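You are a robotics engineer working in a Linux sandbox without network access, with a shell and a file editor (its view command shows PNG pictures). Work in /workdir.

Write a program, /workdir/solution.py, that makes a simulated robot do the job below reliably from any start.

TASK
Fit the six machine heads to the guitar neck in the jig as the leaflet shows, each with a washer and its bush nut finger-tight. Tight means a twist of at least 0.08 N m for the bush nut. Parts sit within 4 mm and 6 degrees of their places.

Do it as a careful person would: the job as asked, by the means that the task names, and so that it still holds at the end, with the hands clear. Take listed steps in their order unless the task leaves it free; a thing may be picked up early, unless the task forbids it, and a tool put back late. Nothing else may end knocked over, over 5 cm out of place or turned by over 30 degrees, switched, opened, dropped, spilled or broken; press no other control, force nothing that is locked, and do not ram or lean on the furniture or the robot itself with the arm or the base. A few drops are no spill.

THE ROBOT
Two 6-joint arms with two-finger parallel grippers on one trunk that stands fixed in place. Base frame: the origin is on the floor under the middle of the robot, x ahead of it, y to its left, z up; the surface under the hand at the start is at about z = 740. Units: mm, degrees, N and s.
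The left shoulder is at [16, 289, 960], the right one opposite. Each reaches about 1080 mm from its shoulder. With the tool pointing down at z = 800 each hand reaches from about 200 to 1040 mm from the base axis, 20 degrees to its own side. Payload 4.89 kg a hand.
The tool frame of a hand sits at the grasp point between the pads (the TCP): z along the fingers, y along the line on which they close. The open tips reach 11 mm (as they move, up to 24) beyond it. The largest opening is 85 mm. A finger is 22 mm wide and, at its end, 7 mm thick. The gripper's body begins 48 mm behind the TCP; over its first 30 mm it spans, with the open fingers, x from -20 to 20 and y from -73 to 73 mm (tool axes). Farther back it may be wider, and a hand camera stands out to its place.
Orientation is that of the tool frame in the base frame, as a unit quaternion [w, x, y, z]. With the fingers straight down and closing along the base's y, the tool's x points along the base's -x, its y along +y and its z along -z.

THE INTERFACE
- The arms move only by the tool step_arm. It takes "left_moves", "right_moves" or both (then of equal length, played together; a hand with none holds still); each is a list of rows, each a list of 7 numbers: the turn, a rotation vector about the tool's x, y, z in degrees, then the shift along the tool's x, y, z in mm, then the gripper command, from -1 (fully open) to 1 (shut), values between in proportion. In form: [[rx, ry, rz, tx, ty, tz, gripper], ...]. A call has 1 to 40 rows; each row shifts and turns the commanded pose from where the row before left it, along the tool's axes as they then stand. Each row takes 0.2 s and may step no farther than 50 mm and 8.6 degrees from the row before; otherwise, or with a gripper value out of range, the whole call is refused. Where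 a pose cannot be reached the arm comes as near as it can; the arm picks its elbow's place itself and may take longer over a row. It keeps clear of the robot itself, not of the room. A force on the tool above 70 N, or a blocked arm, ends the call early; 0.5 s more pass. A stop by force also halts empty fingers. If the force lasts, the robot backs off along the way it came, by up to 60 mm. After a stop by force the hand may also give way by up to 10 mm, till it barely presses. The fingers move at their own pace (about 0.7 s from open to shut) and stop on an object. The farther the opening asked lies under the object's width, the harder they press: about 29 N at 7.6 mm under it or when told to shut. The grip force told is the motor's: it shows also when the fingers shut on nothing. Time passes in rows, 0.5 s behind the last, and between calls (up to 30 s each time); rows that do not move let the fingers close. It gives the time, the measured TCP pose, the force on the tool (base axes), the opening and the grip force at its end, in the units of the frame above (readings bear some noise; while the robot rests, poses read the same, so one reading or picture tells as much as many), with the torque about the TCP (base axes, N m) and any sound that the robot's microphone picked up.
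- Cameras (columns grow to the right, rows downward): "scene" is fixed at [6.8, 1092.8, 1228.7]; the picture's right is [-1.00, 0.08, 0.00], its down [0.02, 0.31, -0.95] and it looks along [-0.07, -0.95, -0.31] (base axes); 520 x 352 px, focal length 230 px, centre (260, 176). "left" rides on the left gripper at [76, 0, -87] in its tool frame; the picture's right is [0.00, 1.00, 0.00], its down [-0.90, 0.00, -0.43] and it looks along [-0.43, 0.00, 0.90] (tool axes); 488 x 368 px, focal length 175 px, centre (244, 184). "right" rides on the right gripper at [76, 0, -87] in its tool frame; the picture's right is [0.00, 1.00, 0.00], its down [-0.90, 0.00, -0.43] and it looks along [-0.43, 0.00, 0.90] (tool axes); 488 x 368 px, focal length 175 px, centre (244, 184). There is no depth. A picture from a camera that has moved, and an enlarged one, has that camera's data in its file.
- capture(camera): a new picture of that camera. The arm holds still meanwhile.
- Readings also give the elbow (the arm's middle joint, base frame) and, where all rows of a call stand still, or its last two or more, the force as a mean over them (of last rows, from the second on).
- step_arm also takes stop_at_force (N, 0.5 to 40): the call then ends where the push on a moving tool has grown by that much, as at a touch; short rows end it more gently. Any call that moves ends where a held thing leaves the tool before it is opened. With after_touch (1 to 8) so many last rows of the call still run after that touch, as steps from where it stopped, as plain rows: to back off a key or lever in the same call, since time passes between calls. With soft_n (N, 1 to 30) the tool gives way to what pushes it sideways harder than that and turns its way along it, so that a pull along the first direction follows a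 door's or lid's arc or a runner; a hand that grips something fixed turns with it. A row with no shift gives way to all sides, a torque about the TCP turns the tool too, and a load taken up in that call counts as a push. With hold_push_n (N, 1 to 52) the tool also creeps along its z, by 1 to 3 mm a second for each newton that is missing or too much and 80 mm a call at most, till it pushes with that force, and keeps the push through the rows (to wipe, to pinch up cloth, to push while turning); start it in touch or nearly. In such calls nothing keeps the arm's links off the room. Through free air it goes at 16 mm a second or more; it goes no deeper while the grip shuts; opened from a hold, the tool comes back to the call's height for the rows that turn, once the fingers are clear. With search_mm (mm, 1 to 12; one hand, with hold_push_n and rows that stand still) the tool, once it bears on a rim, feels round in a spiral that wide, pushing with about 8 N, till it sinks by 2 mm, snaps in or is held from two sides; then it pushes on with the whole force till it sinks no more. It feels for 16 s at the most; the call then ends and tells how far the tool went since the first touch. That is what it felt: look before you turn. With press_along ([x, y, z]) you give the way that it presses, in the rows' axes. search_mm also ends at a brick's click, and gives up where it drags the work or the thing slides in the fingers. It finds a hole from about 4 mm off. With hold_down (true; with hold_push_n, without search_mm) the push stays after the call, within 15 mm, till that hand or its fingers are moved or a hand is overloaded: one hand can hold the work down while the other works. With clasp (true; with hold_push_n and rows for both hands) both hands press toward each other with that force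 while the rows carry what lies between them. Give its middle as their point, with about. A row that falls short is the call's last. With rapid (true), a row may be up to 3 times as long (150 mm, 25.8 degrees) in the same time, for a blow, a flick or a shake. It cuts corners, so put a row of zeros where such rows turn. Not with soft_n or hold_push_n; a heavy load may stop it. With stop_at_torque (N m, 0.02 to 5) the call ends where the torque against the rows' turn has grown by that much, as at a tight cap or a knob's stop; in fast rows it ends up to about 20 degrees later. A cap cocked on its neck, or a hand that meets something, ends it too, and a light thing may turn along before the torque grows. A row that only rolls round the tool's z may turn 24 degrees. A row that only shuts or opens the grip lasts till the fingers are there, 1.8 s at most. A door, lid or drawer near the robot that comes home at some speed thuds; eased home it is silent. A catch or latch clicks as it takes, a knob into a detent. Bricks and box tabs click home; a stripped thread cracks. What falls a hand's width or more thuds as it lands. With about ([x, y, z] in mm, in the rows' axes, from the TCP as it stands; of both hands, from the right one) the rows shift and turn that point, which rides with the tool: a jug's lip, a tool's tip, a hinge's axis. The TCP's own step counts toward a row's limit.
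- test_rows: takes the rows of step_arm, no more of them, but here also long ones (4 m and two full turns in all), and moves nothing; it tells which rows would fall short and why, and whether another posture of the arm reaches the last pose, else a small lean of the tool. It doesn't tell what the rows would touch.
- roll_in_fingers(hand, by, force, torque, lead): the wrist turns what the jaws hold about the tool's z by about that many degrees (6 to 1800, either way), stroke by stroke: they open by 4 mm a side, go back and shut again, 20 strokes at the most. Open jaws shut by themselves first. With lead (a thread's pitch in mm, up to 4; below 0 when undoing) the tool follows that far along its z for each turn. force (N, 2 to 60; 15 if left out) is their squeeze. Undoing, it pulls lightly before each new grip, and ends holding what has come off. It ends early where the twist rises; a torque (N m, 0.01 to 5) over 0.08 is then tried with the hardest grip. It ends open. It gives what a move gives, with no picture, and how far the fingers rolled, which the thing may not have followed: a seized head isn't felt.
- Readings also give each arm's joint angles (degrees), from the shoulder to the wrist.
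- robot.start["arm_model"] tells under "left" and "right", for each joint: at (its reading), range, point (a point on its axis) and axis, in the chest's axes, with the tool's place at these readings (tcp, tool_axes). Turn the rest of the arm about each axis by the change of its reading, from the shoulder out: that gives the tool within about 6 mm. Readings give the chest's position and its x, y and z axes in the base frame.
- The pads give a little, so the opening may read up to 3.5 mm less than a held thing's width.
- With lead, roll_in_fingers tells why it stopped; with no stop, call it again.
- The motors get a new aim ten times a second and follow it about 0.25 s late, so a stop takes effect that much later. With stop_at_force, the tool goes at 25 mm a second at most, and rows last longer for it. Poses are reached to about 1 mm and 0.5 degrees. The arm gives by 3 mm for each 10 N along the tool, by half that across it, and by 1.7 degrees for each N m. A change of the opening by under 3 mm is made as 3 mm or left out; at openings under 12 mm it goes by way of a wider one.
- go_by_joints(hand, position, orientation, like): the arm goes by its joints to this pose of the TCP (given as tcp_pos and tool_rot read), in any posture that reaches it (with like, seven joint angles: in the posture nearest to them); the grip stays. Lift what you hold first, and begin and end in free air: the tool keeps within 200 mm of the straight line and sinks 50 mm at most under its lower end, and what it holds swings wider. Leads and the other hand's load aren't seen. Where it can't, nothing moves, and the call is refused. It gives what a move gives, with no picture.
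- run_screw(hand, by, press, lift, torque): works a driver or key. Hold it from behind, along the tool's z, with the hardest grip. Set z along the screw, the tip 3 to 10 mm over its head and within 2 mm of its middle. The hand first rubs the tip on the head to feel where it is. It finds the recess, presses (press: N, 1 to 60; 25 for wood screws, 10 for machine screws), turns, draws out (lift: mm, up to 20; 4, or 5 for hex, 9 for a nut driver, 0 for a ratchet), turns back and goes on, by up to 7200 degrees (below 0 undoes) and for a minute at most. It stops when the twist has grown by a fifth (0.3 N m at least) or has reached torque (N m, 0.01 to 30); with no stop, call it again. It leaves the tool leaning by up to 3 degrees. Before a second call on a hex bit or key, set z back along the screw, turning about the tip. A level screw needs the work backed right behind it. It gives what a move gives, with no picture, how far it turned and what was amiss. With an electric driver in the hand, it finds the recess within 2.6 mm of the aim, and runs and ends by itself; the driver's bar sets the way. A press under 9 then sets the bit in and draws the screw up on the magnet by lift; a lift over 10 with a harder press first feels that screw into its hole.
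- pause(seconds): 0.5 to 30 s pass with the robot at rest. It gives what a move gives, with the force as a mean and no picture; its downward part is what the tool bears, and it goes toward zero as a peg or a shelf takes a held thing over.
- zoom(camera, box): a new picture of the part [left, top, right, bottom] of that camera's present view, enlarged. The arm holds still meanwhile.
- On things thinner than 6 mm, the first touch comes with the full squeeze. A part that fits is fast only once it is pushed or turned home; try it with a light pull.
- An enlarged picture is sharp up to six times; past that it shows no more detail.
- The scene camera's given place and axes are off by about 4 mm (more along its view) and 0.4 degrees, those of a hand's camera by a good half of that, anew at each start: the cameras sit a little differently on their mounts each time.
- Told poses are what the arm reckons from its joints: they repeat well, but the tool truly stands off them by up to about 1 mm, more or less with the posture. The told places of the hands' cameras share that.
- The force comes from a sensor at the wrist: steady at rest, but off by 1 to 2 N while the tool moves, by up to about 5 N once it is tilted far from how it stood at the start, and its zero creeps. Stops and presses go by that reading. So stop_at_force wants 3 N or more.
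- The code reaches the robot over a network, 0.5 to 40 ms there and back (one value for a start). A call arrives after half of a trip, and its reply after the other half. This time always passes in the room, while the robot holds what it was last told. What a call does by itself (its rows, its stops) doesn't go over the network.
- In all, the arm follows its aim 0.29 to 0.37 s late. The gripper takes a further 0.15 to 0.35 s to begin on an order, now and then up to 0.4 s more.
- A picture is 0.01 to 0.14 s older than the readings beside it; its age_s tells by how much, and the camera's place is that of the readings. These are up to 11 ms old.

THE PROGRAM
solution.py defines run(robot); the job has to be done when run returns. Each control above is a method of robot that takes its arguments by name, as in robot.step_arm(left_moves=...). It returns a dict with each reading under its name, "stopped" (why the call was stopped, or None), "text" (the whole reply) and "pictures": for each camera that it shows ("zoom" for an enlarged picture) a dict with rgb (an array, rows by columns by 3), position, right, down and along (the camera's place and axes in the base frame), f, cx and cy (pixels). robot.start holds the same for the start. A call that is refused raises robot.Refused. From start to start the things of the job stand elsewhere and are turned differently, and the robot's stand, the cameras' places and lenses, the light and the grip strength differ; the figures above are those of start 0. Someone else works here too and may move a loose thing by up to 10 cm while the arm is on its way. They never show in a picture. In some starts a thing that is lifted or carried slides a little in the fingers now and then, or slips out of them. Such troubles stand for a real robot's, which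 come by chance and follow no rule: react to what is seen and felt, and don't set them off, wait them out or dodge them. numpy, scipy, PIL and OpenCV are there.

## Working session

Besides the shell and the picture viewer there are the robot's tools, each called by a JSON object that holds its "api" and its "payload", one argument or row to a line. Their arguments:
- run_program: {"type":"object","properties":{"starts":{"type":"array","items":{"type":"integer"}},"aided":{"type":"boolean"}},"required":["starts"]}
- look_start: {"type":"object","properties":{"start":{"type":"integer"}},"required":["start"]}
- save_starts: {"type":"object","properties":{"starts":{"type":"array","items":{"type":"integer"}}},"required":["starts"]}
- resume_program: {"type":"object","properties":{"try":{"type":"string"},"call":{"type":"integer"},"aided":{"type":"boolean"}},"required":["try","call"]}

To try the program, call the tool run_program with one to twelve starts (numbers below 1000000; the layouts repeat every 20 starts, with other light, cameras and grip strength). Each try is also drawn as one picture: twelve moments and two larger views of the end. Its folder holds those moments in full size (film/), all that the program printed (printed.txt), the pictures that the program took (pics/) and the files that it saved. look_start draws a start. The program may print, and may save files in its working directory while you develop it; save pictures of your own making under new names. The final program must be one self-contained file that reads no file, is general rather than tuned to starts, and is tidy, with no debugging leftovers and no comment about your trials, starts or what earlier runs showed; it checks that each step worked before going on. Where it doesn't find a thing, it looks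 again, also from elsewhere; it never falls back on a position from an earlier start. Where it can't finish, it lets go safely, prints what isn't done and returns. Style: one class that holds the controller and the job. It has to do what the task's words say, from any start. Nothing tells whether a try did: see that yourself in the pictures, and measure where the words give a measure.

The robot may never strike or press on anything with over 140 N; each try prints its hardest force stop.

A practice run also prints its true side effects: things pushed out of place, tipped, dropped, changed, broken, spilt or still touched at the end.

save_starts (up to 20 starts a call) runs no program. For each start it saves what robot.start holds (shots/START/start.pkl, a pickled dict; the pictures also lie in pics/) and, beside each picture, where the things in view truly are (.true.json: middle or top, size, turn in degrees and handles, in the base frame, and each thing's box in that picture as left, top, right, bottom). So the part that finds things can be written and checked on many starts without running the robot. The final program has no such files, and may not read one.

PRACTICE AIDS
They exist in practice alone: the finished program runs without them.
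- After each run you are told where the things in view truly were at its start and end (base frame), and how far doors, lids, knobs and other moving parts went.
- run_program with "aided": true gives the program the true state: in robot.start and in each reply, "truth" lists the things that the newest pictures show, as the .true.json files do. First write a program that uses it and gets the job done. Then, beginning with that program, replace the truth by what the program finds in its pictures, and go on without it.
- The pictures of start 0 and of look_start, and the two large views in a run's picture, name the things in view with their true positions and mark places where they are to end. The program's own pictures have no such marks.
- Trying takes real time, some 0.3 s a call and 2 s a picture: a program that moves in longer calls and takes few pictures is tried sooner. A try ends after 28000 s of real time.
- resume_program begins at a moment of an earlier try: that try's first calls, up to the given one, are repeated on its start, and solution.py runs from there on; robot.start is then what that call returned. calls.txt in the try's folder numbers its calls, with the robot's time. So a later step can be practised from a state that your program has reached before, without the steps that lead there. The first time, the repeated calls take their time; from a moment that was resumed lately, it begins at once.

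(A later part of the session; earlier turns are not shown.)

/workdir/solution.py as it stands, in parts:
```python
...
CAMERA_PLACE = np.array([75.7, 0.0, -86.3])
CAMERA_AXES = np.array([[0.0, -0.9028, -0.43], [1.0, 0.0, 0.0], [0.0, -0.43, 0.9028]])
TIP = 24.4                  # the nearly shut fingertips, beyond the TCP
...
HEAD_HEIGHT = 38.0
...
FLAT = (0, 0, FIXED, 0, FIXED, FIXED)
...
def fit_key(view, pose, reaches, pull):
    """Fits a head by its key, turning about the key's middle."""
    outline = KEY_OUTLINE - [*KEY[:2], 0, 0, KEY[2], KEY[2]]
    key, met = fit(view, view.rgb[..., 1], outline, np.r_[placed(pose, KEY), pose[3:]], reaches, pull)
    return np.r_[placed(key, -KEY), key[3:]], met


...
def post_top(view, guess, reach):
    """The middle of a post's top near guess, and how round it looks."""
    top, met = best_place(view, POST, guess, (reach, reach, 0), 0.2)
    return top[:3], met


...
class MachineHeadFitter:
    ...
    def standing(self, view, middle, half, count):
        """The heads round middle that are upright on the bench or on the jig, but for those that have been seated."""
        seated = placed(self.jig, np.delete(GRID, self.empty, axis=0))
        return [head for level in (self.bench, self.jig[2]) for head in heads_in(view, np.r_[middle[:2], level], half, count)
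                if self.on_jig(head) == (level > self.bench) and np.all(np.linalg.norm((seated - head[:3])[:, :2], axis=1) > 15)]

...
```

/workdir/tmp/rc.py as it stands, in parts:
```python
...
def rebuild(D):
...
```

View /workdir/tmp/a.png

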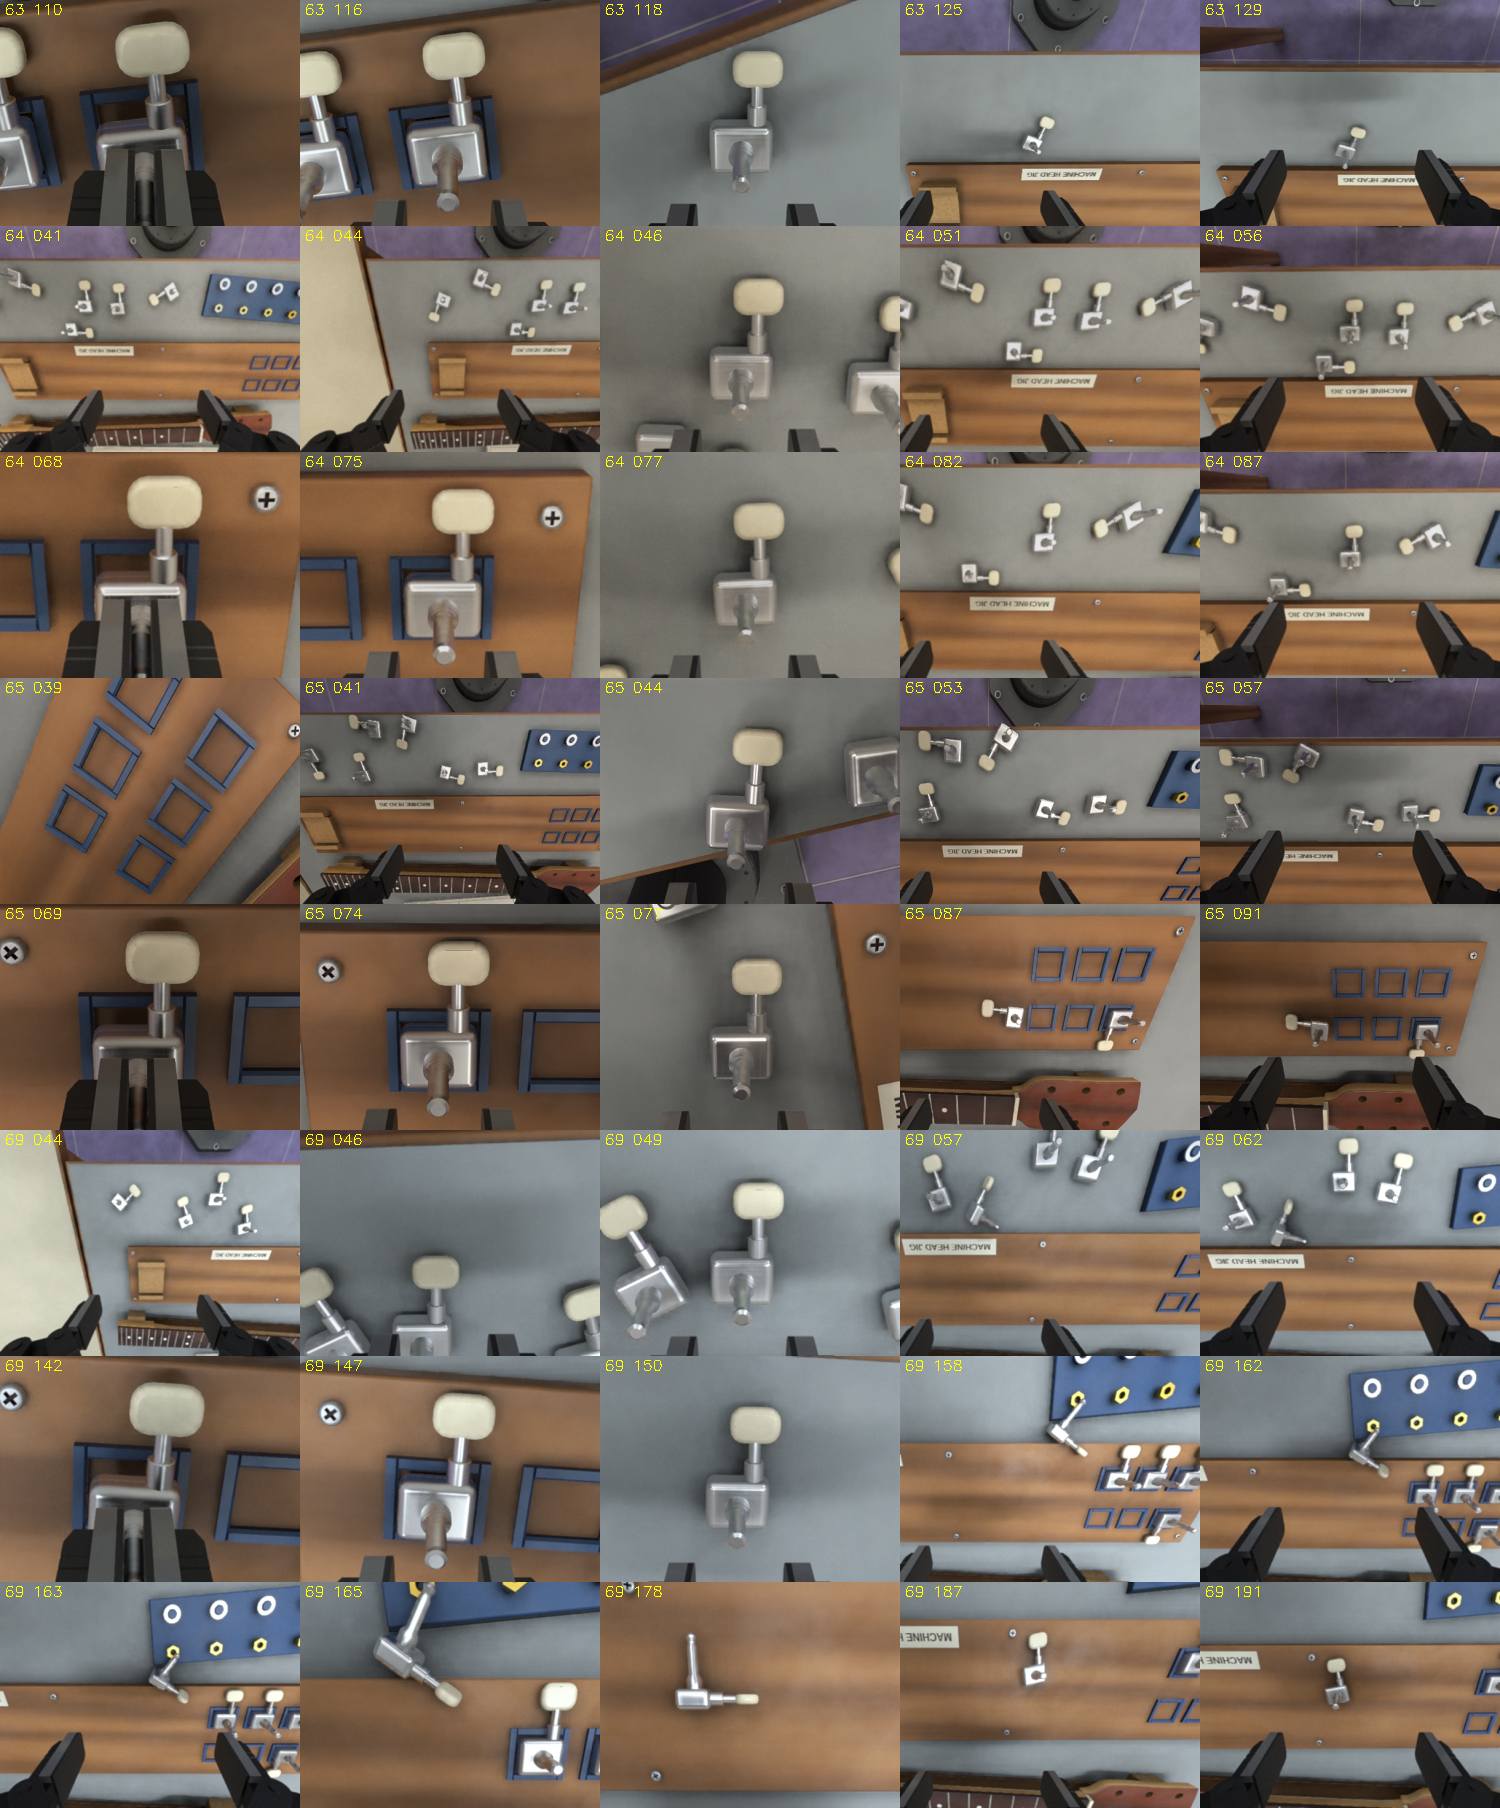

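View /workdir/tmp/b.png

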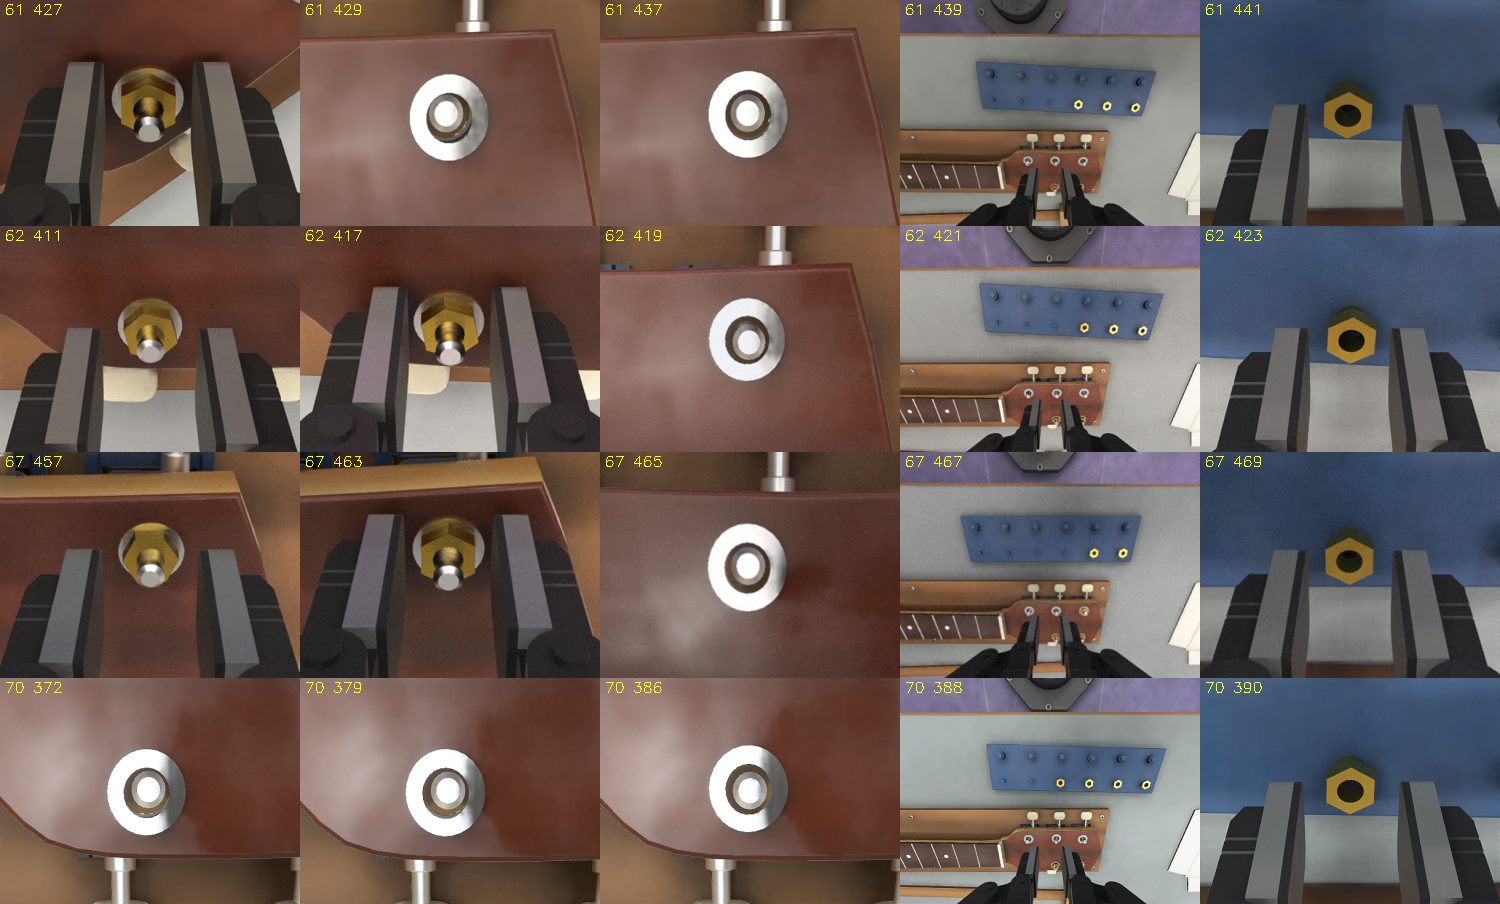

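```bash
cd /workdir && for p in "64 38 48" "64 66 76" "63 106 116" "65 38 48"; do set -- $p; echo "== $1"; sed -n "$2,$3p" runs/075_start$1/calls.txt | tr '\n' ';'; echo; done
python - <<'EOF'
exec(open('/workdir/tmp/rc.py').read())
j,V=rebuild('075_start64'); j.arm=j.right
for n in ('046','077'):
    v=V(n); tip=v.told_place+v.told_axes@CAMERA_AXES.T@(np.array([0,0,TIP])-CAMERA_PLACE)
    hs=j.standing(v,tip,(60,60),2); h=min(hs,key=lambda h:np.linalg.norm(h[:2]-tip[:2])); h=fit_key(v,h,(1.0,0.8),FLAT)[0]
    print(n,h.round(1),'post top score',post_top(v,h[:3]+[0,0,HEAD_HEIGHT],1.6)[1])
EOF
cmp solution.py runs/075_start61/solution.py && echo "solution.py is the file that was tried"; grep -n -i -E "NOTE|open\(|pickle|truth|debug|trial|TODO" solution.py; grep -c "^class " solution.py; tail -8 solution.py
```

```text
== 64
38 74.7 s step_arm;39 76.8 s step_arm;40 76.8 s zoom;41 79.2 s step_arm;42 79.2 s zoom;43 81.3 s step_arm;44 81.3 s zoom;45 81.5 s zoom;46 84.8 s step_arm;47 84.8 s zoom;48 86.8 s step_arm;
== 64
66 112.2 s step_arm;67 112.2 s zoom;68 114.3 s step_arm;69 114.3 s zoom;70 114.5 s zoom;71 117.4 s step_arm;72 117.4 s zoom;73 119.6 s step_arm;74 124.0 s step_arm;75 125.5 s step_arm;76 127.0 s step_arm;
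== 63
106 213.4 s step_arm;107 213.4 s zoom;108 215.5 s step_arm;109 215.5 s zoom;110 217.8 s step_arm;111 219.3 s step_arm;112 224.2 s step_arm;113 224.3 s zoom;114 225.2 s step_arm;115 226.1 s step_arm;116 227.6 s step_arm;
== 65
38 74.7 s step_arm;39 75.6 s step_arm;40 81.2 s step_arm;41 81.2 s zoom;42 83.5 s step_arm;43 83.5 s zoom;44 85.5 s step_arm;45 85.5 s zoom;46 85.6 s zoom;47 88.4 s step_arm;48 88.4 s zoom;
046 [ 419.7 -213.8  740.     2.1    0.     0. ] post top score 0.31304463829155127
077 [ 423.5 -159.1  740.     3.3    0.     0. ] post top score 0.31759036352963177
solution.py is the file that was tried
2
            with suppress(Mishap, self.robot.Refused):
                self.let_go()
        with suppress(Mishap, self.robot.Refused):
            self.park()


def run(robot):
    MachineHeadFitter(robot).work()
```

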